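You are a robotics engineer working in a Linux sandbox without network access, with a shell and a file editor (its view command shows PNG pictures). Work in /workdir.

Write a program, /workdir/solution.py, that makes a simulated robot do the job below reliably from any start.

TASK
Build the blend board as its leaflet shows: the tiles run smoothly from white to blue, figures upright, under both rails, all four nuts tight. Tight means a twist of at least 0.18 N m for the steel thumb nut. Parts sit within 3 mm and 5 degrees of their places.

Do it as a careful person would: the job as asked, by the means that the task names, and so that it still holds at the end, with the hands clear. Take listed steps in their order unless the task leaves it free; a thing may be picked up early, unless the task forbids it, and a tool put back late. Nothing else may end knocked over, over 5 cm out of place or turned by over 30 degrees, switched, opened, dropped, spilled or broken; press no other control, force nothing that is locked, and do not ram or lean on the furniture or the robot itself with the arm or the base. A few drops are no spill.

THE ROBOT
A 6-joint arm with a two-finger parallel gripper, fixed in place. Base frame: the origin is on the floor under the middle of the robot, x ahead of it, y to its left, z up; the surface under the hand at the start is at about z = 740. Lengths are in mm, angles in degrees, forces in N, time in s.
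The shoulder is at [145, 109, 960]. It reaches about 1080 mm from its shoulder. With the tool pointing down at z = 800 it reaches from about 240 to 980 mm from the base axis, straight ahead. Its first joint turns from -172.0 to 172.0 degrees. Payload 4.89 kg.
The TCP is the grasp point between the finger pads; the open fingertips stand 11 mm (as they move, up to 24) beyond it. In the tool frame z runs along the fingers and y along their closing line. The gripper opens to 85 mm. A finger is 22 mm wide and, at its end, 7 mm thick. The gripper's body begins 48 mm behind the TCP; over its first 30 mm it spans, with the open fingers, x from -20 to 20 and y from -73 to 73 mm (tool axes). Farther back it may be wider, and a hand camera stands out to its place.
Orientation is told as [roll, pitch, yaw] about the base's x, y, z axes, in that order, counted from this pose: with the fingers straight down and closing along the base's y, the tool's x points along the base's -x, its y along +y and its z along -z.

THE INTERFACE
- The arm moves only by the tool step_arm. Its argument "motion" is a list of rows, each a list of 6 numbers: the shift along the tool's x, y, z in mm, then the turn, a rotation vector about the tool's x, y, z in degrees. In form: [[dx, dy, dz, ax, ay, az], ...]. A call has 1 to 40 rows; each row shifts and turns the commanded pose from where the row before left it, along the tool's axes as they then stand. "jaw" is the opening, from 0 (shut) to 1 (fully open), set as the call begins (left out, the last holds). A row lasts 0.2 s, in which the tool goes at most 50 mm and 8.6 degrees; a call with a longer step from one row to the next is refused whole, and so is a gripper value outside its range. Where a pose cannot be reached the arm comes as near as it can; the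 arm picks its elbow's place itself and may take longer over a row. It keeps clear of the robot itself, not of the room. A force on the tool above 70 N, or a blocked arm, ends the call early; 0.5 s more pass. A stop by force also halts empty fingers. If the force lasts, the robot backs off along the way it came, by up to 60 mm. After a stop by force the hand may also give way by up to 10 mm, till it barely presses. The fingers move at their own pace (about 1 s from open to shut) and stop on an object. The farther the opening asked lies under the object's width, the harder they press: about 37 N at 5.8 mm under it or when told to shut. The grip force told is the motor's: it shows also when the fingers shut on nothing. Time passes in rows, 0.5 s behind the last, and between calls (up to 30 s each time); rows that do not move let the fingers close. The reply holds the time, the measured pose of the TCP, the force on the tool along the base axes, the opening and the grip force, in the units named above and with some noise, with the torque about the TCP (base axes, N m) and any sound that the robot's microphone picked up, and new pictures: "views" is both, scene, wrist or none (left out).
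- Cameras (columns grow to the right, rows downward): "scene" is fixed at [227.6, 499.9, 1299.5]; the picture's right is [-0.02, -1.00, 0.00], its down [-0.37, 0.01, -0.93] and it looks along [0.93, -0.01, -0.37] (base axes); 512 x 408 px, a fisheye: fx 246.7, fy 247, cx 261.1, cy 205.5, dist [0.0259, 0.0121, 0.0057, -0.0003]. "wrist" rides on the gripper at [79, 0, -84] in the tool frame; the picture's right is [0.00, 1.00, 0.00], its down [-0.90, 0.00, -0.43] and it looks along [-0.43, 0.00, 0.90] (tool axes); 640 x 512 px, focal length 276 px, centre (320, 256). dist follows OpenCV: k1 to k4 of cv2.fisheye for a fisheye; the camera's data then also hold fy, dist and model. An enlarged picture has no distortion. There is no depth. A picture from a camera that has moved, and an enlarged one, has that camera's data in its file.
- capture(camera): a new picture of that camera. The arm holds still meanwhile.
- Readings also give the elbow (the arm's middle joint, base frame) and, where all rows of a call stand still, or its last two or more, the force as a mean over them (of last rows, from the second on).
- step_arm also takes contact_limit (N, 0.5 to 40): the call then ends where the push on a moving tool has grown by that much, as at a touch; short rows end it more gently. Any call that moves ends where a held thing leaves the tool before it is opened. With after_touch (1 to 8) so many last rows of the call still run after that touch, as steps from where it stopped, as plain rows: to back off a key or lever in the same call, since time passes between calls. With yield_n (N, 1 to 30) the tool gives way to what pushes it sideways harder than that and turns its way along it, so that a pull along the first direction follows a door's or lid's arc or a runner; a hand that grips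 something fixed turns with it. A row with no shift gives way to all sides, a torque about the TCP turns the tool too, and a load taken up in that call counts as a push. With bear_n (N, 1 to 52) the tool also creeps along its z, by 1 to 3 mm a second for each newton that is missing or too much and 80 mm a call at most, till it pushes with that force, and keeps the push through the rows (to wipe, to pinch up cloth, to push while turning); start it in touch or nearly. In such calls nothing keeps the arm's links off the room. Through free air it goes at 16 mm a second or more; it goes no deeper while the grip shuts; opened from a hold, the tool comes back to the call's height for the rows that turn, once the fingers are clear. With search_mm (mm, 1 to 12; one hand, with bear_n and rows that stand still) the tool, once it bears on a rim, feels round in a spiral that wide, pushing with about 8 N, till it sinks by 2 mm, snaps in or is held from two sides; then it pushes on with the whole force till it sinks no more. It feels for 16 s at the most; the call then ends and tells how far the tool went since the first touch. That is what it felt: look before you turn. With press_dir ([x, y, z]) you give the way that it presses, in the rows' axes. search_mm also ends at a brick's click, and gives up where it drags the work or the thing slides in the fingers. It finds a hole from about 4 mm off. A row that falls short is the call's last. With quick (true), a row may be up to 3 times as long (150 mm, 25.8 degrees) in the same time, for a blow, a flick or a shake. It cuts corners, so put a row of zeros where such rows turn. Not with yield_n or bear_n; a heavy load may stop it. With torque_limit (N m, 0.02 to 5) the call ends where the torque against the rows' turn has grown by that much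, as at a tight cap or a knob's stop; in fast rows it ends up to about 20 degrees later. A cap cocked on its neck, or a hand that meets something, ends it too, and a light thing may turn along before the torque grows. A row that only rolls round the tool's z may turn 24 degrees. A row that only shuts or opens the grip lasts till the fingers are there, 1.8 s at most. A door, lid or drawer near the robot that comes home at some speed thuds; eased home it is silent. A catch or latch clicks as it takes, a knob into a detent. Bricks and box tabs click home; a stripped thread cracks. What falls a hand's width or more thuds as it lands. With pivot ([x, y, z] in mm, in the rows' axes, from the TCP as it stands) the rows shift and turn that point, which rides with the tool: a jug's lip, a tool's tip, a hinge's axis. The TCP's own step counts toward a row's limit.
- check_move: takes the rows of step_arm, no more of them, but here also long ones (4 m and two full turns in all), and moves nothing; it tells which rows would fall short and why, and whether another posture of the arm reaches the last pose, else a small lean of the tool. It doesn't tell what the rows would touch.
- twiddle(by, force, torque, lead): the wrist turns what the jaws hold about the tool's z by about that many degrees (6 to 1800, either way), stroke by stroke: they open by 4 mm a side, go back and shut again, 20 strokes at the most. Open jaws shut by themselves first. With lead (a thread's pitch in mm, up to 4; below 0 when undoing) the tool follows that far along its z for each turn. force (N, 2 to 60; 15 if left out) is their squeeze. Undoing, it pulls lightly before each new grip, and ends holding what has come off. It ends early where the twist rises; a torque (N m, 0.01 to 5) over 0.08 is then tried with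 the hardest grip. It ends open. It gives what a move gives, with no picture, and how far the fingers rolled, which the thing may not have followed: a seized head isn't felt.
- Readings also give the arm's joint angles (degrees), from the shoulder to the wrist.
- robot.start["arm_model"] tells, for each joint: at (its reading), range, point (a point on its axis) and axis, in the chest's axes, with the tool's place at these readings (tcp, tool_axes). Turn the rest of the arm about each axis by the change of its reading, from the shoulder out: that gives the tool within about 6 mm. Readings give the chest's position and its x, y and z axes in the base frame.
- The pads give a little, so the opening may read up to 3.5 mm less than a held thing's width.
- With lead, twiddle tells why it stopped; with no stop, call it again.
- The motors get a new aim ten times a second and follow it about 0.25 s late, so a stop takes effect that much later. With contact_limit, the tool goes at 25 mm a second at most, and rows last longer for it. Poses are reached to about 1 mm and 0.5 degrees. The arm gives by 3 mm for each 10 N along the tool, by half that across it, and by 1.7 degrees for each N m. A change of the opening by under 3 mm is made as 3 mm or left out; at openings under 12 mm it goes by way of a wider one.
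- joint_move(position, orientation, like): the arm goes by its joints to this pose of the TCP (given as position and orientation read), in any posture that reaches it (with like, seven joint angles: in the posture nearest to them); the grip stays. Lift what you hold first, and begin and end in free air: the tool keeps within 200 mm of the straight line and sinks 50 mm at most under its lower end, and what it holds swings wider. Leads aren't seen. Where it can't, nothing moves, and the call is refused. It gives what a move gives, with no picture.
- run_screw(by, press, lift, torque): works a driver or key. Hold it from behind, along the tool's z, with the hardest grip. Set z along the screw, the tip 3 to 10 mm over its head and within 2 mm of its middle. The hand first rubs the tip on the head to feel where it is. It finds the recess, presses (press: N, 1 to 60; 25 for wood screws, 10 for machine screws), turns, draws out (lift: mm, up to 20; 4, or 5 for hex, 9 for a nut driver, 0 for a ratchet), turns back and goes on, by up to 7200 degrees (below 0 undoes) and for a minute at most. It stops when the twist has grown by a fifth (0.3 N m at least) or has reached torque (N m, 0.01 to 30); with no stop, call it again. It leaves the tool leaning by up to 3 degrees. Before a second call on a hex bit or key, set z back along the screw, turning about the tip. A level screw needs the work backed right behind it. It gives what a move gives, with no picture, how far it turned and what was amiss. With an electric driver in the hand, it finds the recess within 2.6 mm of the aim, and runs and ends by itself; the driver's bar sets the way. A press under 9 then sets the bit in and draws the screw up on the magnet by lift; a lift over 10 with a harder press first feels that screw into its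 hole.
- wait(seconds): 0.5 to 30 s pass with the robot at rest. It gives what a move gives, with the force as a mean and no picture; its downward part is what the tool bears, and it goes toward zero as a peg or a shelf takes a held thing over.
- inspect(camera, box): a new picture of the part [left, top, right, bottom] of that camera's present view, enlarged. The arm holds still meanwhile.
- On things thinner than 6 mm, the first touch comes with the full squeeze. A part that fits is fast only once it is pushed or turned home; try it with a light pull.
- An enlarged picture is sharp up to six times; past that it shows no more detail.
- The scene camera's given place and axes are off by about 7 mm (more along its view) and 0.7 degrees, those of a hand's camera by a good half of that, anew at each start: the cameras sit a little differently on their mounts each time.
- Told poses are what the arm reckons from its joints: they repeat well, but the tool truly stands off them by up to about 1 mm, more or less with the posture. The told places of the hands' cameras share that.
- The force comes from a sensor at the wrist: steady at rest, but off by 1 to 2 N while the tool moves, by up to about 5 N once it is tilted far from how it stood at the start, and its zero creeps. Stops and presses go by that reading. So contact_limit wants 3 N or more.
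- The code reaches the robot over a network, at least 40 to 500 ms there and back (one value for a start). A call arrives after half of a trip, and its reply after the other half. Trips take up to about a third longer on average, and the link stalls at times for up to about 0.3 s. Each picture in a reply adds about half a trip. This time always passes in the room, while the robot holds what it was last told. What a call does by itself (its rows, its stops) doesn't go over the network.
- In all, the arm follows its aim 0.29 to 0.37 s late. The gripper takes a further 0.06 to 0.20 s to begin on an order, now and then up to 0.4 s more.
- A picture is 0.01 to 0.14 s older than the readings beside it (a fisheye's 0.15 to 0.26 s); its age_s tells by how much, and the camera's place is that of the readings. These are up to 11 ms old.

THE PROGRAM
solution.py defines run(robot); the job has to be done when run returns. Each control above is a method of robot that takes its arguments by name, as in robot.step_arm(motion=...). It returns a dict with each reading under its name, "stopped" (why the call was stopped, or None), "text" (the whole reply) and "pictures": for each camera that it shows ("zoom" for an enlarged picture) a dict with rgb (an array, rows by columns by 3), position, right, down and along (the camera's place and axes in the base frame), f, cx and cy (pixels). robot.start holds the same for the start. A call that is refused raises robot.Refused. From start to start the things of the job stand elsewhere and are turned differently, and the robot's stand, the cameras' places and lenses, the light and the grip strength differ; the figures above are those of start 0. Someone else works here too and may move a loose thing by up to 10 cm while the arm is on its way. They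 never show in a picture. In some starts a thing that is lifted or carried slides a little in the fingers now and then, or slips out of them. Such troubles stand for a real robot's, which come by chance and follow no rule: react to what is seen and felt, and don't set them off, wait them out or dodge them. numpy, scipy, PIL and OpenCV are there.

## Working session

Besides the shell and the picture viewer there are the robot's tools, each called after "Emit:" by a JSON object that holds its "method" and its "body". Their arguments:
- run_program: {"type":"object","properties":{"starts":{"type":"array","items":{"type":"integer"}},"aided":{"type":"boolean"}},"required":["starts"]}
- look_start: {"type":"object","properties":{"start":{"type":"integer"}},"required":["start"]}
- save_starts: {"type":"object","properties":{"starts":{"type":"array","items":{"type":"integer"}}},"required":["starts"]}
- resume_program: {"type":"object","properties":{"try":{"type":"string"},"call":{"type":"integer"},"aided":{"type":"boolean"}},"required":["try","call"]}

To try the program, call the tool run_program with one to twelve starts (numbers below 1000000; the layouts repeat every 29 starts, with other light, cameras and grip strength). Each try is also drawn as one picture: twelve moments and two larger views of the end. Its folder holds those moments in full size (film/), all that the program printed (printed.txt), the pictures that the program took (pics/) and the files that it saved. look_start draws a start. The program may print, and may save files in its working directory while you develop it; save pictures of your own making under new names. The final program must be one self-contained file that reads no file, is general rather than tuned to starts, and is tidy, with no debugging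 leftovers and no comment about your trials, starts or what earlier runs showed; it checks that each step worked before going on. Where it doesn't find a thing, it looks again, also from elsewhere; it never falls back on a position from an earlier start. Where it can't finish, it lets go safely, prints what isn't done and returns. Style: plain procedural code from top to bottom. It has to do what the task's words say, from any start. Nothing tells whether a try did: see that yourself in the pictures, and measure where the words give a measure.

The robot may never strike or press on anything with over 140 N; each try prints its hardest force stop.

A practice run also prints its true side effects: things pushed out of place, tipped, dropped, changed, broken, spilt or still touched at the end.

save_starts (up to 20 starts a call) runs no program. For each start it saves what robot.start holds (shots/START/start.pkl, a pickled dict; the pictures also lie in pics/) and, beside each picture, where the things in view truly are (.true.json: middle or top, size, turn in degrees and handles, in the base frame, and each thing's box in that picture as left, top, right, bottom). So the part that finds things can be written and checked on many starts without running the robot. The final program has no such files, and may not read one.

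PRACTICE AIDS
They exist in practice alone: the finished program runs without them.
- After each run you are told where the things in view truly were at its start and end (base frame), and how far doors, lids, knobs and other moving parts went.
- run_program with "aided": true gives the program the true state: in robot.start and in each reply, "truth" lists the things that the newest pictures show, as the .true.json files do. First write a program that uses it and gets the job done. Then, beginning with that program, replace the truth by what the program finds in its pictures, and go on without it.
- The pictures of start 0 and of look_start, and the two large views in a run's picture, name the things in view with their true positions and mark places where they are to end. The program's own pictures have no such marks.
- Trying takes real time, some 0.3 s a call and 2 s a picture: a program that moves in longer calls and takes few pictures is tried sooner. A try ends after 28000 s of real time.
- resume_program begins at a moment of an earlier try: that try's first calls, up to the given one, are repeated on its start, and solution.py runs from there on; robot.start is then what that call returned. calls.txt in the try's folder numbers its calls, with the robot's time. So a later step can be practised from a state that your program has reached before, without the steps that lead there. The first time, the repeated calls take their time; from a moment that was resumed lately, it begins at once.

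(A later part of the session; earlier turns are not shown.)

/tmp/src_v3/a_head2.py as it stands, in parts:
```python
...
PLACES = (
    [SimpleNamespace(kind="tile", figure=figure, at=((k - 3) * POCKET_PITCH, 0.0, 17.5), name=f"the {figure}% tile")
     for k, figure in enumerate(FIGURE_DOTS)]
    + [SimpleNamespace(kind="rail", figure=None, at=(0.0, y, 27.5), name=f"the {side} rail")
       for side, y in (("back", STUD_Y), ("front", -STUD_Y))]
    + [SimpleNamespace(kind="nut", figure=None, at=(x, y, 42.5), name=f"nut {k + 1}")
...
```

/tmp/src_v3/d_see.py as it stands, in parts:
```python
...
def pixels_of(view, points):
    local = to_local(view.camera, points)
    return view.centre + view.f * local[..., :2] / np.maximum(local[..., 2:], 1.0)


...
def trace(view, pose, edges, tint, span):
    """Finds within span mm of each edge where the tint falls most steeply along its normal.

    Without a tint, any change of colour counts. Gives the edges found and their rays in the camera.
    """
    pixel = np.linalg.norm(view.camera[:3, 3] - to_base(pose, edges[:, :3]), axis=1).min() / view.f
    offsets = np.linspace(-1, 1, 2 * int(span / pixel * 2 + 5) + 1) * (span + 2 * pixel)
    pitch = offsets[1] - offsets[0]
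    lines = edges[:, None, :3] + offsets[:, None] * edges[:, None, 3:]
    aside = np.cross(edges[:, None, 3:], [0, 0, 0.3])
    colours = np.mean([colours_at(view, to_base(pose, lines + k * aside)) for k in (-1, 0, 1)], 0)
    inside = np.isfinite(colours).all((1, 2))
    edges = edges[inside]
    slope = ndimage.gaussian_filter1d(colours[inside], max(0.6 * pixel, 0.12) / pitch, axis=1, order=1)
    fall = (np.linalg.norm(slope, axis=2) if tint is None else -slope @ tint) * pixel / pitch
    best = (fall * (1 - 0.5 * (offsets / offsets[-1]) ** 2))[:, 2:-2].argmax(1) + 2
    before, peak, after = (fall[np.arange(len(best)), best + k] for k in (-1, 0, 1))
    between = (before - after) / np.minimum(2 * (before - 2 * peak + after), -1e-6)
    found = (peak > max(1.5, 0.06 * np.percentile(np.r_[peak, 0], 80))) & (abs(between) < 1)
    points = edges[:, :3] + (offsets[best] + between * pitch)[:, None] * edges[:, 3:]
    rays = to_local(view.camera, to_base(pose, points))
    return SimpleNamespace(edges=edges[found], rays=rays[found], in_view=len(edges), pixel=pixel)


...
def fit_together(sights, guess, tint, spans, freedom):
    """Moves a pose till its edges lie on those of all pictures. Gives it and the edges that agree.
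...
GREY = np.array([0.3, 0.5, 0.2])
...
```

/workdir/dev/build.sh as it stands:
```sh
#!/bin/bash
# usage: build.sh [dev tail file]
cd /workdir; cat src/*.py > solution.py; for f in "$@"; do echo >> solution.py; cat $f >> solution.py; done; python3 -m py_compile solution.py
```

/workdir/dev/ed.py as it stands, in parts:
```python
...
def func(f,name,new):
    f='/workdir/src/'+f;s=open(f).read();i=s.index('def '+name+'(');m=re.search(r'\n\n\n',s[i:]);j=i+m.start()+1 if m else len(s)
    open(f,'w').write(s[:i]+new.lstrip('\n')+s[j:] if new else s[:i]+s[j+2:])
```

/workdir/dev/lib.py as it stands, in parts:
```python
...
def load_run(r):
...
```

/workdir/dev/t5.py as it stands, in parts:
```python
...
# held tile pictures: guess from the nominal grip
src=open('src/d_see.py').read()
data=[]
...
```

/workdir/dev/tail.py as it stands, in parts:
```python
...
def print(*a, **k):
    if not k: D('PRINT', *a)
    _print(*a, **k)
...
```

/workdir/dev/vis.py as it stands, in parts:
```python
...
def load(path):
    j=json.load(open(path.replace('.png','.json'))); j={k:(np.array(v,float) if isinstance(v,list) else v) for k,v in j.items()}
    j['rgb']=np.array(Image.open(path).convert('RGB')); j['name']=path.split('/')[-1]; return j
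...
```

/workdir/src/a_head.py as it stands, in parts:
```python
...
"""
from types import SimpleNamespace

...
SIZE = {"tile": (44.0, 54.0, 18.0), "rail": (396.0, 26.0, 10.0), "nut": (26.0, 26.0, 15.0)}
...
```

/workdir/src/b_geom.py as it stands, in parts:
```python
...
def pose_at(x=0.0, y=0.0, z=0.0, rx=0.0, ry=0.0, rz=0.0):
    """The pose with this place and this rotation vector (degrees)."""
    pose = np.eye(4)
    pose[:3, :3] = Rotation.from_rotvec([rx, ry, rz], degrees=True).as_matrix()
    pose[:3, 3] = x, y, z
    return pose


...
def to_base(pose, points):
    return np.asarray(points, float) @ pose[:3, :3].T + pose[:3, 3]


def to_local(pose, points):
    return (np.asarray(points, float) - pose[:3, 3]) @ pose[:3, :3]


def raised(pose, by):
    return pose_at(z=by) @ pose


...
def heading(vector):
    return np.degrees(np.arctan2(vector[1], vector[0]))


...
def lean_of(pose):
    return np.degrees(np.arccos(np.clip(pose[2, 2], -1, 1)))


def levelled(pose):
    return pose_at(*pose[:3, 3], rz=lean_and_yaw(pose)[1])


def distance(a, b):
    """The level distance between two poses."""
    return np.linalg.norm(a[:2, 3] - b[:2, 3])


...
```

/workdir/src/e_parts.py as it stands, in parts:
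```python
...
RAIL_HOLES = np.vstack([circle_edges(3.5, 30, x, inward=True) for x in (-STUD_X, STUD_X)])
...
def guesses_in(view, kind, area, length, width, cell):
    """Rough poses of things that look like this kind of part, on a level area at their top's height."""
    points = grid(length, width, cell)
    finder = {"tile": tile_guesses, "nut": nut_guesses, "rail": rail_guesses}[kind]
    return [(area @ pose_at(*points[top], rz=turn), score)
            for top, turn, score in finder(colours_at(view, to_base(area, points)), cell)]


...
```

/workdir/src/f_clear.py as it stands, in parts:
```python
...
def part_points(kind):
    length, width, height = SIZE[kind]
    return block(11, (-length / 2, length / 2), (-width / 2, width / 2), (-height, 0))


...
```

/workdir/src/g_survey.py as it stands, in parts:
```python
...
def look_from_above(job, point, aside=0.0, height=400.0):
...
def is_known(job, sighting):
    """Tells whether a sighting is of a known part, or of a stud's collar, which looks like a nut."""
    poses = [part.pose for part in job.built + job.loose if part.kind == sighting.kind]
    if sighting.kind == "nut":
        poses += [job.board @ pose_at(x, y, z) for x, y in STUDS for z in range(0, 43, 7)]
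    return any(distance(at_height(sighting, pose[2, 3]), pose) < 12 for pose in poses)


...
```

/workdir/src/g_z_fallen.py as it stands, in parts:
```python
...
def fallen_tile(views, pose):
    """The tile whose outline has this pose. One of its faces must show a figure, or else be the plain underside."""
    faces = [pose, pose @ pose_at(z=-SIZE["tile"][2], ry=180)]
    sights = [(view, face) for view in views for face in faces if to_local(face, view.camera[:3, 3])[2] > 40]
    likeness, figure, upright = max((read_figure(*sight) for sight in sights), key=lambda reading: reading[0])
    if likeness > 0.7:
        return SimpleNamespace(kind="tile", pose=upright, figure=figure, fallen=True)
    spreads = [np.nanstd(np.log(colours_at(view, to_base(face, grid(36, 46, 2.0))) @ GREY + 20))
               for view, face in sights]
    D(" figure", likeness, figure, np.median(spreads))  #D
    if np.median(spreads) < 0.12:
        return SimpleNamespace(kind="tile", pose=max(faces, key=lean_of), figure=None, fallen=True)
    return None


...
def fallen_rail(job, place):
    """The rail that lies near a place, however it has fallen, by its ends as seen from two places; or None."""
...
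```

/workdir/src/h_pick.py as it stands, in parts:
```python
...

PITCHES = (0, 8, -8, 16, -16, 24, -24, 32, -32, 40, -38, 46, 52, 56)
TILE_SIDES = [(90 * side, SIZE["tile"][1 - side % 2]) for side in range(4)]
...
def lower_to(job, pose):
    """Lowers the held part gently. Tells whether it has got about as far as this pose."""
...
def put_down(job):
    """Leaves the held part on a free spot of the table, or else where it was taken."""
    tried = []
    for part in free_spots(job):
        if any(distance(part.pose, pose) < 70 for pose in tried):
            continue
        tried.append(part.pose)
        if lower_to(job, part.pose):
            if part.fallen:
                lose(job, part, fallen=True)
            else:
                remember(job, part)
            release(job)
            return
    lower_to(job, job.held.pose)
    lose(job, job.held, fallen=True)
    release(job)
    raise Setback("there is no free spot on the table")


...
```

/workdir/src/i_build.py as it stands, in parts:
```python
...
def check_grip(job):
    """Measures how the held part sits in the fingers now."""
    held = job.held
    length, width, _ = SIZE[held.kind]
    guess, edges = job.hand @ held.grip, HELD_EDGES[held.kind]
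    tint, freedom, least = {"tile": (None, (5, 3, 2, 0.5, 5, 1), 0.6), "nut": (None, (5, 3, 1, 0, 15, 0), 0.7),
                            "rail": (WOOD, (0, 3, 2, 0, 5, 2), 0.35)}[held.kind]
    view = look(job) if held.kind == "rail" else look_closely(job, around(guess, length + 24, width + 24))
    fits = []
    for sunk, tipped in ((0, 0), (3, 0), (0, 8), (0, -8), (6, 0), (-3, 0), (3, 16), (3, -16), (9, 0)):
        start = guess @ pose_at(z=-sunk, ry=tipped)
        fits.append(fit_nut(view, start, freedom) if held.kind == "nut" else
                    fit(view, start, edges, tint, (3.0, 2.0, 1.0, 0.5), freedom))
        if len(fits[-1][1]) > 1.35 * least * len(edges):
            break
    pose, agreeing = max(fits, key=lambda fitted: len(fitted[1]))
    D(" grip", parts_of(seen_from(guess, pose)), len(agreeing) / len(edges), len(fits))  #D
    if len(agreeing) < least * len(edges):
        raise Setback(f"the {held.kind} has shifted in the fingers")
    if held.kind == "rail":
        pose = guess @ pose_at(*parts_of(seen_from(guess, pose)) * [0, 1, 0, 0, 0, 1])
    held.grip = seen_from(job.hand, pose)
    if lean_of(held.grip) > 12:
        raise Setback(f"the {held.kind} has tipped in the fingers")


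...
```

```bash
cd /workdir; cat dev/t13.py | head -40; grep -n "front rail: the rail is not where" -A45 runs/019_start10/log.txt | cut -d- -f2- | cut -c1-140 | grep -v "scan tile\|scan nut"; cat dev/show.py
```

```text
exec(open('dev/lib.py').read())
def D(*a): pass
R=load_run('012_start9')
def mkjob(s):
    d=pickle.load(open(f'shots/{s}/start.pkl','rb'));T=truth(s)
    j=SimpleNamespace(arm=arm_measures(d),built=[],held=None,table=740.,shunned=[])
    b=[t for t in T if t['name']=='blend board'][0];j.board=pose_at(*b['centre'][:2],762.5,rz=b['yaw'])@pose_at(y=7)
    L=[t for t in T if 'leaflet' in t['name']];rs=glob.glob(f'runs/01[0-4]_start{s%29}')
    j.leaflet=pose_at(*L[0]['centre'][:2],740,rz=L[0]['yaw'])@pose_at(y=-96.5) if L else load_run(rs[0]).job.leaflet if rs else j.board@pose_at(0,240,-22)
    j.loose=[SimpleNamespace(kind=k,figure=None,fallen=False,pose=pose_at(*t['centre'][:2],740+SIZE[k][2],rz=t['yaw'])) for t in T for k in SIZE if k in t['name']]
    return j
if len(sys.argv)>1:
  for s in eval(sys.argv[1]):
    j=mkjob(s);o=[];t0=time.time()
    for p in list(j.loose):
        g=best_grasp(j,p)
        if g is None: o.append(f'NONE {p.kind} {to_local(j.board,p.pose[:3,3]).round()}');continue
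        if g.detours:
            j.hand=p.pose@g.hand;p.grip=np.linalg.inv(g.hand);p.width=g.width;p.rest=g.rest;p.detours=g.detours;j.held=p;L=j.loose;forget(j,p);gap=j.gap
            q=next(free_spots(j),None);j.loose=L;j.held=None
            o.append(f'{p.kind[0]}{lean_of(g.hand):.0f}/{gap:.0f}'+('' if q else ' NOSPOT'))
        elif j.gap<5: o.append(f'{p.kind[0]}/{j.gap:.0f}')
    print(s,*o,f'({time.time()-t0:.0f}s)',end=' | ')
160:455/1116 PRINT lay the front rail: the rail is not where it was
457/1120  scan rail 393 [82 -162] None True
459/1124 take rail None [82 -161 -12.7] tilt 0.00 lean 0.00 0.00 w 26.0 det 0 gap 48.5 [68 263]
464/1139  floor 0.60 [0.70 -1.00 1.20]
466/1143  shut 25.8
468/1145 INJECT rail
469/1151 PRINT lay the front rail: the rail is not in the fingers
478/1166  fallen rail 4 397 -0.01 [-45.8 -6.69 21.4]
480/1169 take rail None [-45.8 -6.69 26.4] tilt 0.01 lean 0.00 0.01 w 26.0 det 0 gap 1.32 [79 118]
482/1179  missed [0.13 0.37 8.60 -0.10 0.01 0.00] [0.40 -0.60 1.50]
484/1183 PRINT lay the front rail: the fingers did not get round the rail
493/1198  fallen rail 4 397 -0.01 [-46.0 -7.27 21.4]
495/1200 take rail None [-46.0 -7.27 26.4] tilt 0.01 lean 0.00 0.01 w 26.0 det 0 gap 1.29 [-101 119]
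498/1215  floor 1.40 [0.30 -0.90 1.00]
500/1219  shut 25.8
502/1222 INJECT rail
503/1225 PRINT lay the front rail: the rail is not in the fingers
512/1240  fallen rail 4 402 2.23 [-44.3 -12.6 16.7]
517/1257  drag [0.00 1.00 0.00] [24.0 0.46 -2.06 0.00 0.00 0.25] [-3.20 -0.90 6.70]
518/1259 PRINT lay the front rail: there is no room to grip the rail
570/1369 PRINT lay the front rail: no rail for it is to be seen
607/1450 PRINT lay the front rail: no rail for it is to be seen
644/1532 PRINT lay the front rail: no rail for it is to be seen
683/1614 PRINT lay the front rail: no rail for it is to be seen
721/1696 PRINT lay the front rail: no rail for it is to be seen
758/1777 PRINT lay the front rail: no rail for it is to be seen
796/1860 PRINT lay the front rail: no rail for it is to be seen
833/1942 PRINT lay the front rail: no rail for it is to be seen
870/2023 PRINT lay the front rail: no rail for it is to be seen
908/2105 PRINT lay the front rail: no rail for it is to be seen
910/2110 PRINT Not done: lay the front rail, start nut 1, start nut 2, start nut 3, start nut 4.
import os
exec(open('dev/lib.py').read())
ims=[]
for a in sys.argv[1:]:
    r,ns=a.split(':');R=load_run(r)
    for n in ns.split(','): ims.append(R.view(int(n)).rgb)
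sheet(ims,int(os.environ.get("C",4)),s=float(os.environ.get("S",.42)))
```

```bash
cd /workdir; C=2 S=0.9 python3 dev/show.py 019_start10:508,522
```

```text
(no output)
```

View /tmp/a.png

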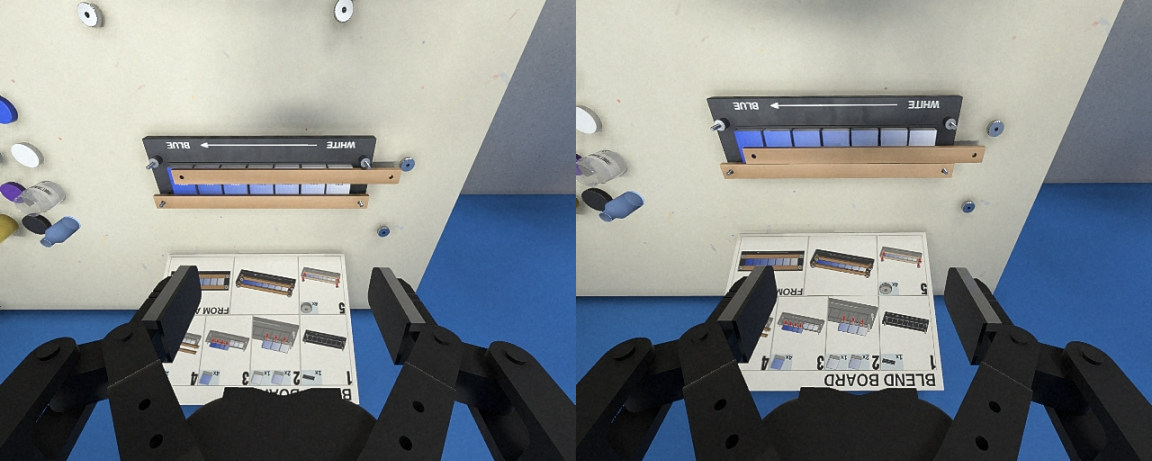

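```bash
cd /workdir; cat > dev/t15.py <<'EOF'
exec(open('dev/lib.py').read())
def D(*a): pass
import re
for r in sorted(glob.glob('runs/01[4569]_start*')):
    L=[l for l in open(r+'/log.txt') if 'fallen rail 4' in l]
    if not L: continue
    R=load_run(r)
    ns=[int(l.split('/')[0]) for l in L]+([527] if r.endswith('019_start10') else [])
    for n in ns:
        caps=[k for k in sorted(R.pic) if k<=n][-4:]
        T=[t for k in caps for t in R.log[k-1][2].get('truth',[]) if 'rail' in t['name']]
        allT=[t for k in caps for t in R.log[k-1][2].get('truth',[])]
        it=iter(caps); look_from_above=lambda *a,**k: R.view(next(it))
        job=SimpleNamespace(**vars(R.job)); job.loose=[]
        job.built=[]
        for p in PLACES:
            pose=job.board@pose_at(*p.at)
            if any(p.kind in t['name'] and np.linalg.norm(np.array(t['centre'])+[0,0,SIZE[p.kind][2]/2]-pose[:3,3])<4 for t in allT): job.built.append(SimpleNamespace(kind=p.kind,pose=pose,figure=None))
        m=[l for l in L if l.startswith(f'{n}/')] or L[-1:]
        xyz=[float(v) for v in re.search(r'\[(.*)\]',m[0]).group(1).split()]
        c=to_base(job.board,xyz); t=min((t for t in T if not any(b.kind=='rail' and np.linalg.norm(b.pose[:2,3]-t['centre'][:2])<4 for b in job.built)),key=lambda t:np.linalg.norm(t['centre']-c))
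        for o in T:
            if np.linalg.norm(np.array(o['centre'])-t['centre'])>5 and o['centre'][2]<748 and not job.loose: job.loose.append(SimpleNamespace(kind='rail',figure=None,pose=pose_at(*o['centre'][:2],750,rz=o['yaw'])))
        part=fallen_rail(job,pose_at(*c,rz=t['yaw']))
        if part is None: print(r,n,'None');continue
        e=to_local(levelled(part.pose),t['centre'])+[0,0,5]
        print(r[5:],n,'at',to_local(job.board,t['centre']).round(),'err',-e.round(1),'slope',round(lean_of(part.pose),1),'size',np.round(t['size']),t.get('tilt'))
EOF
python3 dev/t15.py
```

```text
Traceback (most recent call last):
  File "/workdir/dev/t15.py", line 5, in <module>
    L=[l for l in open(r+'/log.txt') if 'fallen rail 4' in l]
                  ~~~~^^^^^^^^^^^^^^
FileNotFoundError: [Errno 2] No such file or directory: 'runs/015_start9/log.txt'
```

```bash
cd /workdir; sed -i 's/01\[4569\]/01[3469]/' dev/t15.py; python3 dev/t15.py
```

```text
016_start16 473 at [  -6. -102.  -18.] err [ 2.2 -0.2  0.5] slope 0.1 size [396.  26.  10.] 0
016_start16 492 at [  -3. -261.  -18.] err [ 0.5  0.1 -0.3] slope 0.0 size [396.  26.  10.] 0
016_start27 387 at [  52. -113.  -18.] err [3.3 0.7 0.9] slope 0.0 size [396.  26.  10.] 0
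016_start27 422 at [  55. -194.  -18.] err [ 3.2 -0.1  1. ] slope 0.1 size [396.  26.  10.] 0
019_start1 641 at [-30. 129. -18.] err [ 1.  -2.   5.1] slope 0.1 size [396.  26.  10.] 0
019_start1 660 at [-29. -10.  35.] err [ 3.7 -2.2  3.9] slope 3.8 size [396.  26.  10.] 4
019_start1 708 at [   6. -146.  -18.] err [-0.4  0.9 -0.5] slope 0.5 size [396.  26.  10.] 0
019_start10 478 at [-45. -10.  22.] err [-0.6  2.9 -0.8] slope 0.0 size [396.  26.  10.] 0
019_start10 493 at [-45. -10.  22.] err [-0.8  2.4 -0.9] slope 0.0 size [396.  26.  10.] 0
019_start10 512 at [-46. -15.  22.] err [-2.   2.  -0.8] slope 0.0 size [396.  26.  10.] 0
runs/019_start10 527 None
019_start14 417 at [   3. -116.  -18.] err [-1.4  0.5  0.6] slope 0.1 size [396.  26.  10.] 180
019_start7 427 at [ 101. -121.  -18.] err [ 1.1  1.2 -0.2] slope 0.1 size [396.  26.  10.] 0
```

```bash
cd /workdir; cat > /tmp/e.py <<'EOF'
import sys; sys.path.insert(0,'dev'); from ed import *
func('g_z_fallen.py','fallen_rail','''
def blanked(view, parts):
    """A view with these parts left out."""
    rgb = view.rgb.copy()
    for part in parts:
        pixels = pixels_of(view, to_base(part.pose, part_points(part.kind)))
        cv2.fillConvexPoly(rgb, cv2.convexHull(np.round(pixels).astype(np.int32)), (np.nan,) * 3)
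    return SimpleNamespace(**{**vars(view), "rgb": rgb})


def rail_ends(job, view, place):
    """Sightings of the two ends of the unknown rail that lies nearest to a place, or None."""
    area = pose_at(*place[:2, 3], job.table + 35, rz=heading(place[:3, 0]))
    for picture in (view, blanked(view, [part for part in job.built + job.loose if part.kind == "rail"])):
        strips = [SimpleNamespace(kind="rail", pose=guess, length=length, eye=view.camera[:3, 3])
                  for guess, length in guesses_in(picture, "rail", area, 800, 620, 2.0)]
        strips = [strip for strip in strips if not is_known(job, strip)]
        if strips:
            strip = min(strips, key=lambda strip: distance(strip.pose, place))
            half = np.sign(strip.pose[:3, 0] @ area[:3, 0]) * strip.length / 2
            return [SimpleNamespace(pose=strip.pose @ pose_at(x=x), eye=strip.eye) for x in (-half, half)]
    return None


def fallen_rail(job, place):
    """The rail that lies near a place, however it has fallen, as seen from several places; or None."""
    outward = pose_at(rz=heading(place[:3, 3] - job.arm.shoulder))[:3, 0]
    views = [look_from_above(job, place[:3, 3] + ahead * outward, height=450) for ahead in (30, -30, -90, -150)]
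    sightings = [ends for ends in (rail_ends(job, view, place) for view in views) if ends]
    if len(sightings) < 2:
        return None
    start, end = np.median([[point for point, _ in map(crossing, *pair)] for pair in combinations(sightings, 2)], 0)
    length = np.linalg.norm(end - start)
    slope = np.degrees(np.arcsin((end - start)[2] / length))
    rough = pose_at(*(start + end) / 2, rz=heading(end - start)) @ pose_at(z=SIZE["rail"][2] / 2, ry=-slope)
    exact, agreeing = fit_together([(view, RAIL_HOLES) for view in views], rough, GREY,
                                   (5.0, 3.0, 2.0, 1.0), (5, 5, 8, 0, 3, 1))
    pose = exact if len(agreeing) > 0.6 * len(views) * len(RAIL_HOLES) else rough
    D(" fallen rail", len(sightings), length, slope, to_local(job.board, (start + end) / 2), len(agreeing) / len(views) / len(RAIL_HOLES))  #D
    # It is taken to lie a little high, since the fingers feel their way down beside it.
    part = SimpleNamespace(kind="rail", pose=raised(pose, 2), figure=None, fallen=True)
    return part if abs(length - SIZE["rail"][0]) < 25 else None
''')
sub('a_head.py','from types import','from itertools import combinations\nfrom types import')
sub('h_pick.py','46, 52, 56)','46, 52)')
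sub('h_pick.py','''    lower_to(job, job.held.pose)
''','''    lower_to(job, job.held.pose)
    job.shunned.append(job.hand)
''')
EOF
python3 /tmp/e.py; sed -i 's/^def D(\*a): pass/def D(*a): print(round(a[-1],2),end=" ")/' dev/t15.py; python3 dev/t15.py | sed 's/size.*\]//'; python3 dev/t13.py "range(29)"
```

```text
0.98 016_start16 473 at [  -6. -102.  -18.] err [ 1.2 -0.7  1.4] slope 0.1  0
0.98 016_start16 492 at [  -3. -261.  -18.] err [ 0.9 -0.7  1.7] slope 0.1  0
0.95 016_start27 387 at [  52. -113.  -18.] err [ 2.  -0.5  2.2] slope 0.1  0
0.94 016_start27 422 at [  55. -194.  -18.] err [ 1.5 -0.3  2.3] slope 0.1  0
0.95 019_start1 641 at [-30. 129. -18.] err [ 1.  -0.2  2.3] slope 0.0  0
0.93 019_start1 660 at [-29. -10.  35.] err [1.2 0.1 2.6] slope 3.8  4
0.92 019_start1 708 at [   6. -146.  -18.] err [1.2 0.5 2.2] slope 0.1  0
0.97 019_start10 478 at [-45. -10.  22.] err [-0.7  1.7  2. ] slope 0.2  0
0.95 019_start10 493 at [-45. -10.  22.] err [-0.5  1.7  2.1] slope 0.0  0
0.95 019_start10 512 at [-46. -15.  22.] err [0.1 1.5 2.1] slope 0.1  0
0.73 019_start10 527 at [-45.   9.  22.] err [-0.5 -3.3 -2.6] slope 1.3  0
0.97 019_start14 417 at [   3. -116.  -18.] err [ 0.7 -0.1  2.3] slope 0.1  180
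0.99 019_start7 427 at [ 101. -121.  -18.] err [0.  0.9 2.2] slope 0.1  0
0 t8/20 n40/16 n8/33 (1s) | 1 t16/26 t8/33 (1s) | 2 (1s) | 3 (1s) | 4 t/3 (1s) | 5 t32/37 t16/40 (1s) | 6 t38/12 t24/9 (1s) | 7 t8/32 n8/22 (1s) | 8 t24/29 (1s) | 9 t8/10 t32/27 t/4 (1s) | 10 t8/18 n16/33 (1s) | 11 t16/40 t40/17 (1s) | 12 t8/57 (1s) | 13 t24/45 n38/35 (1s) | 14 t16/53 (1s) | 15 t16/48 t16/80 (1s) | 16 t16/25 t24/27 t32/28 r/4 n8/40 (1s) | 17 (1s) | 18 t16/51 (1s) | 19 t32/31 t24/20 n24/17 (1s) | 20 t24/6 t8/19 n46/10 (1s) | 21 t16/31 (1s) | 22 r/4 n16/16 (1s) | 23 t8/6 r/3 (1s) | 24 t8/58 t8/60 t40/5 (0s) | 25 n24/15 (1s) | 26 t16/18 (1s) | 27 t0/32 t16/58 (1s) | 28 t16/31 t24/30 (1s) | 
```

```bash
cd /workdir; cat > /tmp/e.py <<'EOF'
import sys; sys.path.insert(0,'dev'); from ed import *
sub('g_z_fallen.py','''    exact, agreeing = fit_together([(view, RAIL_HOLES) for view in views], rough, GREY,
                                   (5.0, 3.0, 2.0, 1.0), (5, 5, 8, 0, 3, 1))
''','''    sights = [(view, RAIL_HOLES) for view in views]
    fits = [fit_together(sights, rough @ pose_at(0, y, z), GREY, (5.0, 3.0, 2.0, 1.0), (5, 5, 8, 0, 3, 1))
            for y in (-4, 0, 4) for z in (-6, 0, 6)]
    exact, agreeing = max(fits, key=lambda fitted: len(fitted[1]))
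''')
EOF
python3 /tmp/e.py; sed -i 's/^def D(\*a): .*/def D(*a): print(a[1],round(a[2]),round(a[3],1),a[4],round(a[-1],2),end=" ")/' dev/t15.py; python3 dev/t15.py | sed 's/size.*\]//' | grep start1
```

```text
4 396 0.1 [  -4.2  -102.58  -17.13] 0.98 016_start16 473 at [  -6. -102.  -18.] err [ 1.2 -0.7  1.4] slope 0.1  0
4 397 0.4 [  -2.79 -260.97  -18.6 ] 0.98 016_start16 492 at [  -3. -261.  -18.] err [ 0.9 -0.7  1.7] slope 0.1  0
4 399 -0.3 [-27.92 130.98 -18.3 ] 0.95 019_start1 641 at [-30. 129. -18.] err [ 1.  -0.2  2.3] slope 0.0  0
4 396 -3.4 [-26.03 -11.2   39.72] 0.93 019_start1 660 at [-29. -10.  35.] err [1.2 0.1 2.7] slope 3.8  4
4 397 0.5 [   6.17 -145.73  -18.31] 0.92 019_start1 708 at [   6. -146.  -18.] err [1.2 0.5 2.2] slope 0.1  0
4 395 0.0 [-45.97  -8.97  23.63] 0.97 019_start10 478 at [-45. -10.  22.] err [-0.7  1.7  2. ] slope 0.2  0
4 395 0.0 [-46.18  -9.4   23.53] 0.95 019_start10 493 at [-45. -10.  22.] err [-0.5  1.7  2.1] slope 0.0  0
4 395 0.0 [-48.36 -13.85  23.6 ] 0.95 019_start10 512 at [-46. -15.  22.] err [0.1 1.5 2.1] slope 0.1  0
4 403 -1.4 [-45.07   6.63  14.74] 0.73 019_start10 527 at [-45.   9.  22.] err [-0.5 -3.3 -2.6] slope 1.3  0
4 399 0.4 [   0.91 -115.63  -19.47] 0.97 019_start14 417 at [   3. -116.  -18.] err [ 0.7 -0.2  2.3] slope 0.2  180
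```

```bash
cd /workdir; cat > /tmp/t.py <<'EOF'
exec(open('dev/lib.py').read())
R=load_run('019_start10'); ks=[k for k in sorted(R.pic) if 505<k<535]; print(ks,[R.log[k-1][0][0] for k in ks])
for k in ks: print(k,[(t['centre'],t['yaw'],t.get('tilt')) for t in R.log[k-1][2].get('truth',[]) if 'rail' in t['name']][1:], R.view(k).camera[:3,3].round())
EOF
python3 /tmp/t.py
```

```text
[506, 508, 510, 512, 514, 521, 523, 525, 527, 529, 531, 533] ['c', 'c', 'c', 'c', 'c', 'c', 'c', 'c', 'c', 'c', 'c', 'c']
506 [([856.0, -14.0, 785.0], -90.0, 0)] [ 740.  -12. 1195.]
508 [([856.0, -14.0, 785.0], -90.0, 0)] [ 680.  -12. 1195.]
510 [([856.0, -14.0, 785.0], -90.0, 0)] [ 620.  -11. 1195.]
512 [([856.0, -14.0, 785.0], -90.0, 0)] [ 560.  -10. 1195.]
514 [([856.0, -14.0, 785.0], -90.0, 0)] [ 628.  -29. 1265.]
521 [([880.0, -15.0, 785.0], -90.0, 0)] [ 743.  -14. 1195.]
523 [([880.0, -15.0, 785.0], -90.0, 0)] [ 683.  -13. 1195.]
525 [([880.0, -15.0, 785.0], -90.0, 0)] [ 623.  -12. 1195.]
527 [([880.0, -15.0, 785.0], -90.0, 0)] [ 563.  -10. 1195.]
529 [([880.0, -15.0, 785.0], -90.0, 0)] [ 728.  -14. 1145.]
531 [([880.0, -15.0, 785.0], -90.0, 0)] [ 758.  -98. 1145.]
533 [([880.0, -15.0, 785.0], -90.0, 0)] [ 761.   69. 1145.]
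```

```bash
cd /workdir; cat > /tmp/e.py <<'EOF'
import sys; sys.path.insert(0,'dev'); from ed import *
sub('g_z_fallen.py','''rough @ pose_at(0, y, z), GREY, (5.0, 3.0, 2.0, 1.0), (5, 5, 8, 0, 3, 1))
            for y in (-4, 0, 4) for z in (-6, 0, 6)]''','''rough @ pose_at(0, y, z, ry=tilt), GREY, (5.0, 3.0, 2.0, 1.0), (5, 5, 8, 0, 3, 1))
            for y in (-3, 3) for z in (-6, 0, 6) for tilt in (-1.5, 0, 1.5)]''')
EOF
python3 /tmp/e.py; time python3 dev/t15.py | sed 's/size.*\]//' | cut -d']' -f2-
```

```text
 0.98 016_start16 473 at [  -6. -102.  -18.] err [ 1.1 -0.7  1.4] slope 0.1  0
 0.98 016_start16 492 at [  -3. -261.  -18.] err [ 0.8 -0.7  1.7] slope 0.2  0
 0.95 016_start27 387 at [  52. -113.  -18.] err [ 2.  -0.5  2.2] slope 0.1  0
 0.94 016_start27 422 at [  55. -194.  -18.] err [ 1.5 -0.3  2.3] slope 0.1  0
 0.95 019_start1 641 at [-30. 129. -18.] err [ 0.9 -0.2  2.3] slope 0.0  0
 0.93 019_start1 660 at [-29. -10.  35.] err [1.2 0.1 2.6] slope 3.8  4
 0.92 019_start1 708 at [   6. -146.  -18.] err [1.2 0.5 2.2] slope 0.1  0
 0.97 019_start10 478 at [-45. -10.  22.] err [-0.7  1.7  2. ] slope 0.2  0
 0.95 019_start10 493 at [-45. -10.  22.] err [-0.5  1.7  2.1] slope 0.0  0
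 0.95 019_start10 512 at [-46. -15.  22.] err [0.1 1.5 2.1] slope 0.1  0
 0.96 019_start10 527 at [-45.   9.  22.] err [-0.3  1.7  2.2] slope 0.1  0
 0.97 019_start14 417 at [   3. -116.  -18.] err [ 0.7 -0.1  2.2] slope 0.1  180
 1.0 019_start7 427 at [ 101. -121.  -18.] err [0.  0.9 2.2] slope 0.1  0
real	0m22.811s
user	0m22.306s
sys	0m0.407s
```

```bash
cd /workdir; sed -n 516,520p runs/019_start10/calls.txt | cut -c1-150; cat > dev/do.py <<'EOF'
KEEP=lambda s:s in ("lay the front rail",);DROP=0
_new_job=new_job
def new_job(robot):
    job=_new_job(robot); d=_pickle.load(open('/workdir/runs/019_start10/data.pkl','rb'))['job']
    for k in ('mount','board','leaflet','loose','built','table'): setattr(job,k,d[k])
    job.lost=SimpleNamespace(kind='rail',figure=None,fallen=True,pose=job.board@pose_at(-44,-12,27))
    return job
EOF
dev/build.sh dev/tail.py dev/do.py
```

```text
516 1253.5 s step_arm
517 1257.4 s step_arm
518 1259.4 s step_arm
519 1263.0 s step_arm
520 1265.8 s step_arm
```

Emit:
{"method": "resume_program", "body": {"try": "019_start10", "call": 518, "aided": true}}

```text
start 10: the program crashed; ended at 1260 s after 0 calls; force stops 0; side effects: none; picture: runs/020_start10/film.png
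truly, at the start (base frame, mm): blend board middle [863.0, -60.0, 772.0], turned -90.0 degrees; canvas tile middle [776.0, -312.0, 749.0], turned 24.0 degrees; canvas tile middle [606.0, 190.0, 749.0], turned 116.0 degrees; canvas tile middle [923.0, -312.0, 749.0], turned 119.0 degrees; canvas tile middle [711.0, 119.0, 749.0], turned -147.0 degrees; canvas tile middle [831.0, -417.0, 749.0], turned 177.0 degrees; canvas tile middle [780.0, 249.0, 749.0], turned -60.0 degrees; canvas tile middle [919.0, 208.0, 749.0], turned -76.0 degrees; clamp rail middle [980.0, -60.0, 745.0], turned -90.0 degrees; clamp rail middle [708.0, -143.0, 745.0], turned -92.0 degrees; steel thumb nut middle [1002.0, 199.0, 747.0], turned -76.0 degrees; steel thumb nut middle [848.0, 209.0, 747.0], turned -149.0 degrees; steel thumb nut middle [634.0, 64.0, 747.0], turned 30.0 degrees; steel thumb nut middle [638.0, -281.0, 747.0], turned 91.0 degrees
truly, at the end (base frame, mm): blend board middle [863.0, -60.0, 772.0], turned -90.0 degrees; canvas tile middle [870.0, 81.0, 771.0], turned -90.0 degrees; canvas tile middle [870.0, 34.0, 771.0], turned -90.0 degrees; canvas tile middle [870.0, -13.0, 771.0], turned -90.0 degrees; canvas tile middle [870.0, -60.0, 771.0], turned -90.0 degrees; canvas tile middle [870.0, -108.0, 771.0], turned -90.0 degrees; canvas tile middle [870.0, -155.0, 771.0], turned -90.0 degrees; canvas tile middle [870.0, -202.0, 771.0], turned -90.0 degrees; clamp rail middle [907.0, -61.0, 785.0], turned -90.0 degrees; clamp rail middle [880.0, -15.0, 785.0], turned -90.0 degrees; steel thumb nut middle [1002.0, 199.0, 747.0], turned -76.0 degrees; steel thumb nut middle [848.0, 209.0, 747.0], turned -149.0 degrees; steel thumb nut middle [634.0, 64.0,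 747.0], turned 30.0 degrees; steel thumb nut middle [638.0, -281.0, 747.0], turned 91.0 degrees; blend board leaflet middle [1167.0, -88.0, 873.0], turned -90.0 degrees
Traceback (most recent call last):
  File "solution.py", line 1813, in run
    try: _run(p)
         ~~~~^^^
  File "solution.py", line 1755, in run
    job = new_job(robot)
  File "solution.py", line 1822, in new_job
    job=_new_job(robot); d=_pickle.load(open('/workdir/runs/019_start10/data.pkl','rb'))['job']
  File "solution.py", line 789, in new_job
    job.wide = as_view(robot.start["pictures"]["wrist"], job.mount)
                       ~~~~~~~~~~~~~~~~~~~~~~~^^^^^^^^^
KeyError: 'wrist'
```

```bash
cd /workdir; python3 - <<'EOF'
import pickle,base64
d=pickle.load(open('runs/019_start10/data.pkl','rb'))
j={k:d['job'][k] for k in ('mount','board','leaflet','loose','built','table')}
b=base64.b64encode(pickle.dumps(dict(job=j,model=d['start']['arm_model'],chest=d['start']['chest position']))).decode()
open('dev/do.py','w').write(f'''KEEP=lambda s:s in ("lay the front rail",);DROP=0
_new_job=new_job
def new_job(robot):
    import base64; d=_pickle.loads(base64.b64decode("{b}"))
    robot.start.update(arm_model=d['model'],pictures=robot.capture(camera='wrist')['pictures']); robot.start['chest position']=d['chest']
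    job=_new_job(robot)
    for k,v in d['job'].items(): setattr(job,k,v)
    job.lost=SimpleNamespace(kind='rail',figure=None,fallen=True,pose=job.board@pose_at(-44,-12,27))
    return job
''')
EOF
dev/build.sh dev/tail.py dev/do.py
```

```text
(no output)
```

Emit:
{"method": "resume_program", "body": {"try": "019_start10", "call": 518, "aided": true}}

```text
start 10: the program ran to its end; ended at 1416 s after 66 calls; force stops 0; side effects: none; picture: runs/021_start10/film.png
truly, at the start (base frame, mm): blend board middle [863.0, -60.0, 772.0], turned -90.0 degrees; canvas tile middle [776.0, -312.0, 749.0], turned 24.0 degrees; canvas tile middle [606.0, 190.0, 749.0], turned 116.0 degrees; canvas tile middle [923.0, -312.0, 749.0], turned 119.0 degrees; canvas tile middle [711.0, 119.0, 749.0], turned -147.0 degrees; canvas tile middle [831.0, -417.0, 749.0], turned 177.0 degrees; canvas tile middle [780.0, 249.0, 749.0], turned -60.0 degrees; canvas tile middle [919.0, 208.0, 749.0], turned -76.0 degrees; clamp rail middle [980.0, -60.0, 745.0], turned -90.0 degrees; clamp rail middle [708.0, -143.0, 745.0], turned -92.0 degrees; steel thumb nut middle [1002.0, 199.0, 747.0], turned -76.0 degrees; steel thumb nut middle [848.0, 209.0, 747.0], turned -149.0 degrees; steel thumb nut middle [634.0, 64.0, 747.0], turned 30.0 degrees; steel thumb nut middle [638.0, -281.0, 747.0], turned 91.0 degrees
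truly, at the end (base frame, mm): blend board middle [863.0, -60.0, 772.0], turned -90.0 degrees; canvas tile middle [870.0, 80.0, 771.0], turned -90.0 degrees; canvas tile middle [870.0, 34.0, 771.0], turned -90.0 degrees; canvas tile middle [870.0, -13.0, 771.0], turned -90.0 degrees; canvas tile middle [870.0, -60.0, 771.0], turned -90.0 degrees; canvas tile middle [870.0, -108.0, 771.0], turned -90.0 degrees; canvas tile middle [869.0, -155.0, 771.0], turned -90.0 degrees; canvas tile middle [870.0, -202.0, 771.0], turned -90.0 degrees; clamp rail middle [907.0, -61.0, 785.0], turned -90.0 degrees; clamp rail middle [834.0, -60.0, 785.0], turned -90.0 degrees; steel thumb nut middle [1002.0, 199.0, 747.0], turned -76.0 degrees; steel thumb nut middle [848.0, 209.0, 747.0], turned -149.0 degrees; steel thumb nut middle [634.0, 64.0, 747.0], turned 30.0 degrees; steel thumb nut middle [638.0, -281.0, 747.0], turned 91.0 degrees; blend board leaflet middle [1167.0, -88.0, 873.0], turned -90.0 degrees
lay the front rail: there is no room to grip the rail
The blend board is built.
```

```bash
cd /workdir; cat > /tmp/e.py <<'EOF'
import sys; sys.path.insert(0,'dev'); from ed import *
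sub('g_z_fallen.py','''[2] > 40]
''','''[2] > 40]
    if not sights:
        return None
''')
EOF
python3 /tmp/e.py; cat > dev/final.sh <<'EOF'
#!/bin/bash
cd /workdir; cat src/*.py | grep -v '#D$' > solution.py; python3 -m py_compile solution.py
python3 - <<'PY'
import ast,re,builtins,collections
s=open('/workdir/solution.py').read();t=ast.parse(s)
for i,l in enumerate(s.split('\n'),1):
    if len(l)>120 or l!=l.rstrip(): print('LONG',i,l)
loads=collections.Counter(n.id for n in ast.walk(t) if isinstance(n,ast.Name) and isinstance(n.ctx,ast.Load))
top=set()
for n in t.body:
    if isinstance(n,(ast.FunctionDef,ast.ClassDef)): top.add(n.name)
    elif isinstance(n,ast.Assign): top|={m.id for x in n.targets for m in ast.walk(x) if isinstance(m,ast.Name)}
    elif isinstance(n,(ast.Import,ast.ImportFrom)): top|={a.asname or a.name for a in n.names}
print('unused',[n for n in top if not loads[n]])
for f in t.body:
    if isinstance(f,ast.FunctionDef):
        st={n.id for n in ast.walk(f) if isinstance(n,ast.Name) and isinstance(n.ctx,ast.Store)}|{a.arg for a in ast.walk(f) if isinstance(a,ast.arg)}|{g.name for g in ast.walk(f) if isinstance(g,(ast.FunctionDef,ast.ExceptHandler)) and g is not f}
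        ld={n.id for n in ast.walk(f) if isinstance(n,ast.Name) and isinstance(n.ctx,ast.Load)}
        u=st-ld-{'_'}; m=ld-st-top-set(dir(builtins)); sh=st&top
        if u or m or sh: print(f.name,'unused',u,'undefined',m,'shadows',sh)
at=collections.Counter(n.attr for n in ast.walk(t) if isinstance(n,ast.Attribute) and isinstance(n.ctx,ast.Load))
kw={k.arg for n in ast.walk(t) if isinstance(n,ast.Call) and getattr(n.func,'id','')=='SimpleNamespace' for k in n.keywords}|{n.attr for n in ast.walk(t) if isinstance(n,ast.Attribute) and isinstance(n.ctx,ast.Store)}
print('fields never read',[k for k in kw if k and not at[k]])
print('blank runs',len(re.findall(r'\n{4,}',s)),'lines',s.count('\n'))
PY
EOF
chmod +x dev/final.sh; dev/final.sh
```

```text
unused ['run']
check_grip unused set() undefined set() shadows {'sunk'}
fields never read ['in_view']
blank runs 0 lines 1742
```

```bash
cd /workdir; cat > /tmp/e.py <<'EOF'
import sys; sys.path.insert(0,'dev'); from ed import *
sub('i_build.py','for sunk, tipped in','for slid, tipped in')
sub('i_build.py','pose_at(z=-sunk, ry=tipped)','pose_at(z=-slid, ry=tipped)')
sub('d_see.py',' in_view=len(edges),','')
EOF
python3 /tmp/e.py; dev/final.sh; cp solution.py dev/final_v1.py
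```

```text
unused ['run']
fields never read []
blank runs 0 lines 1742
```

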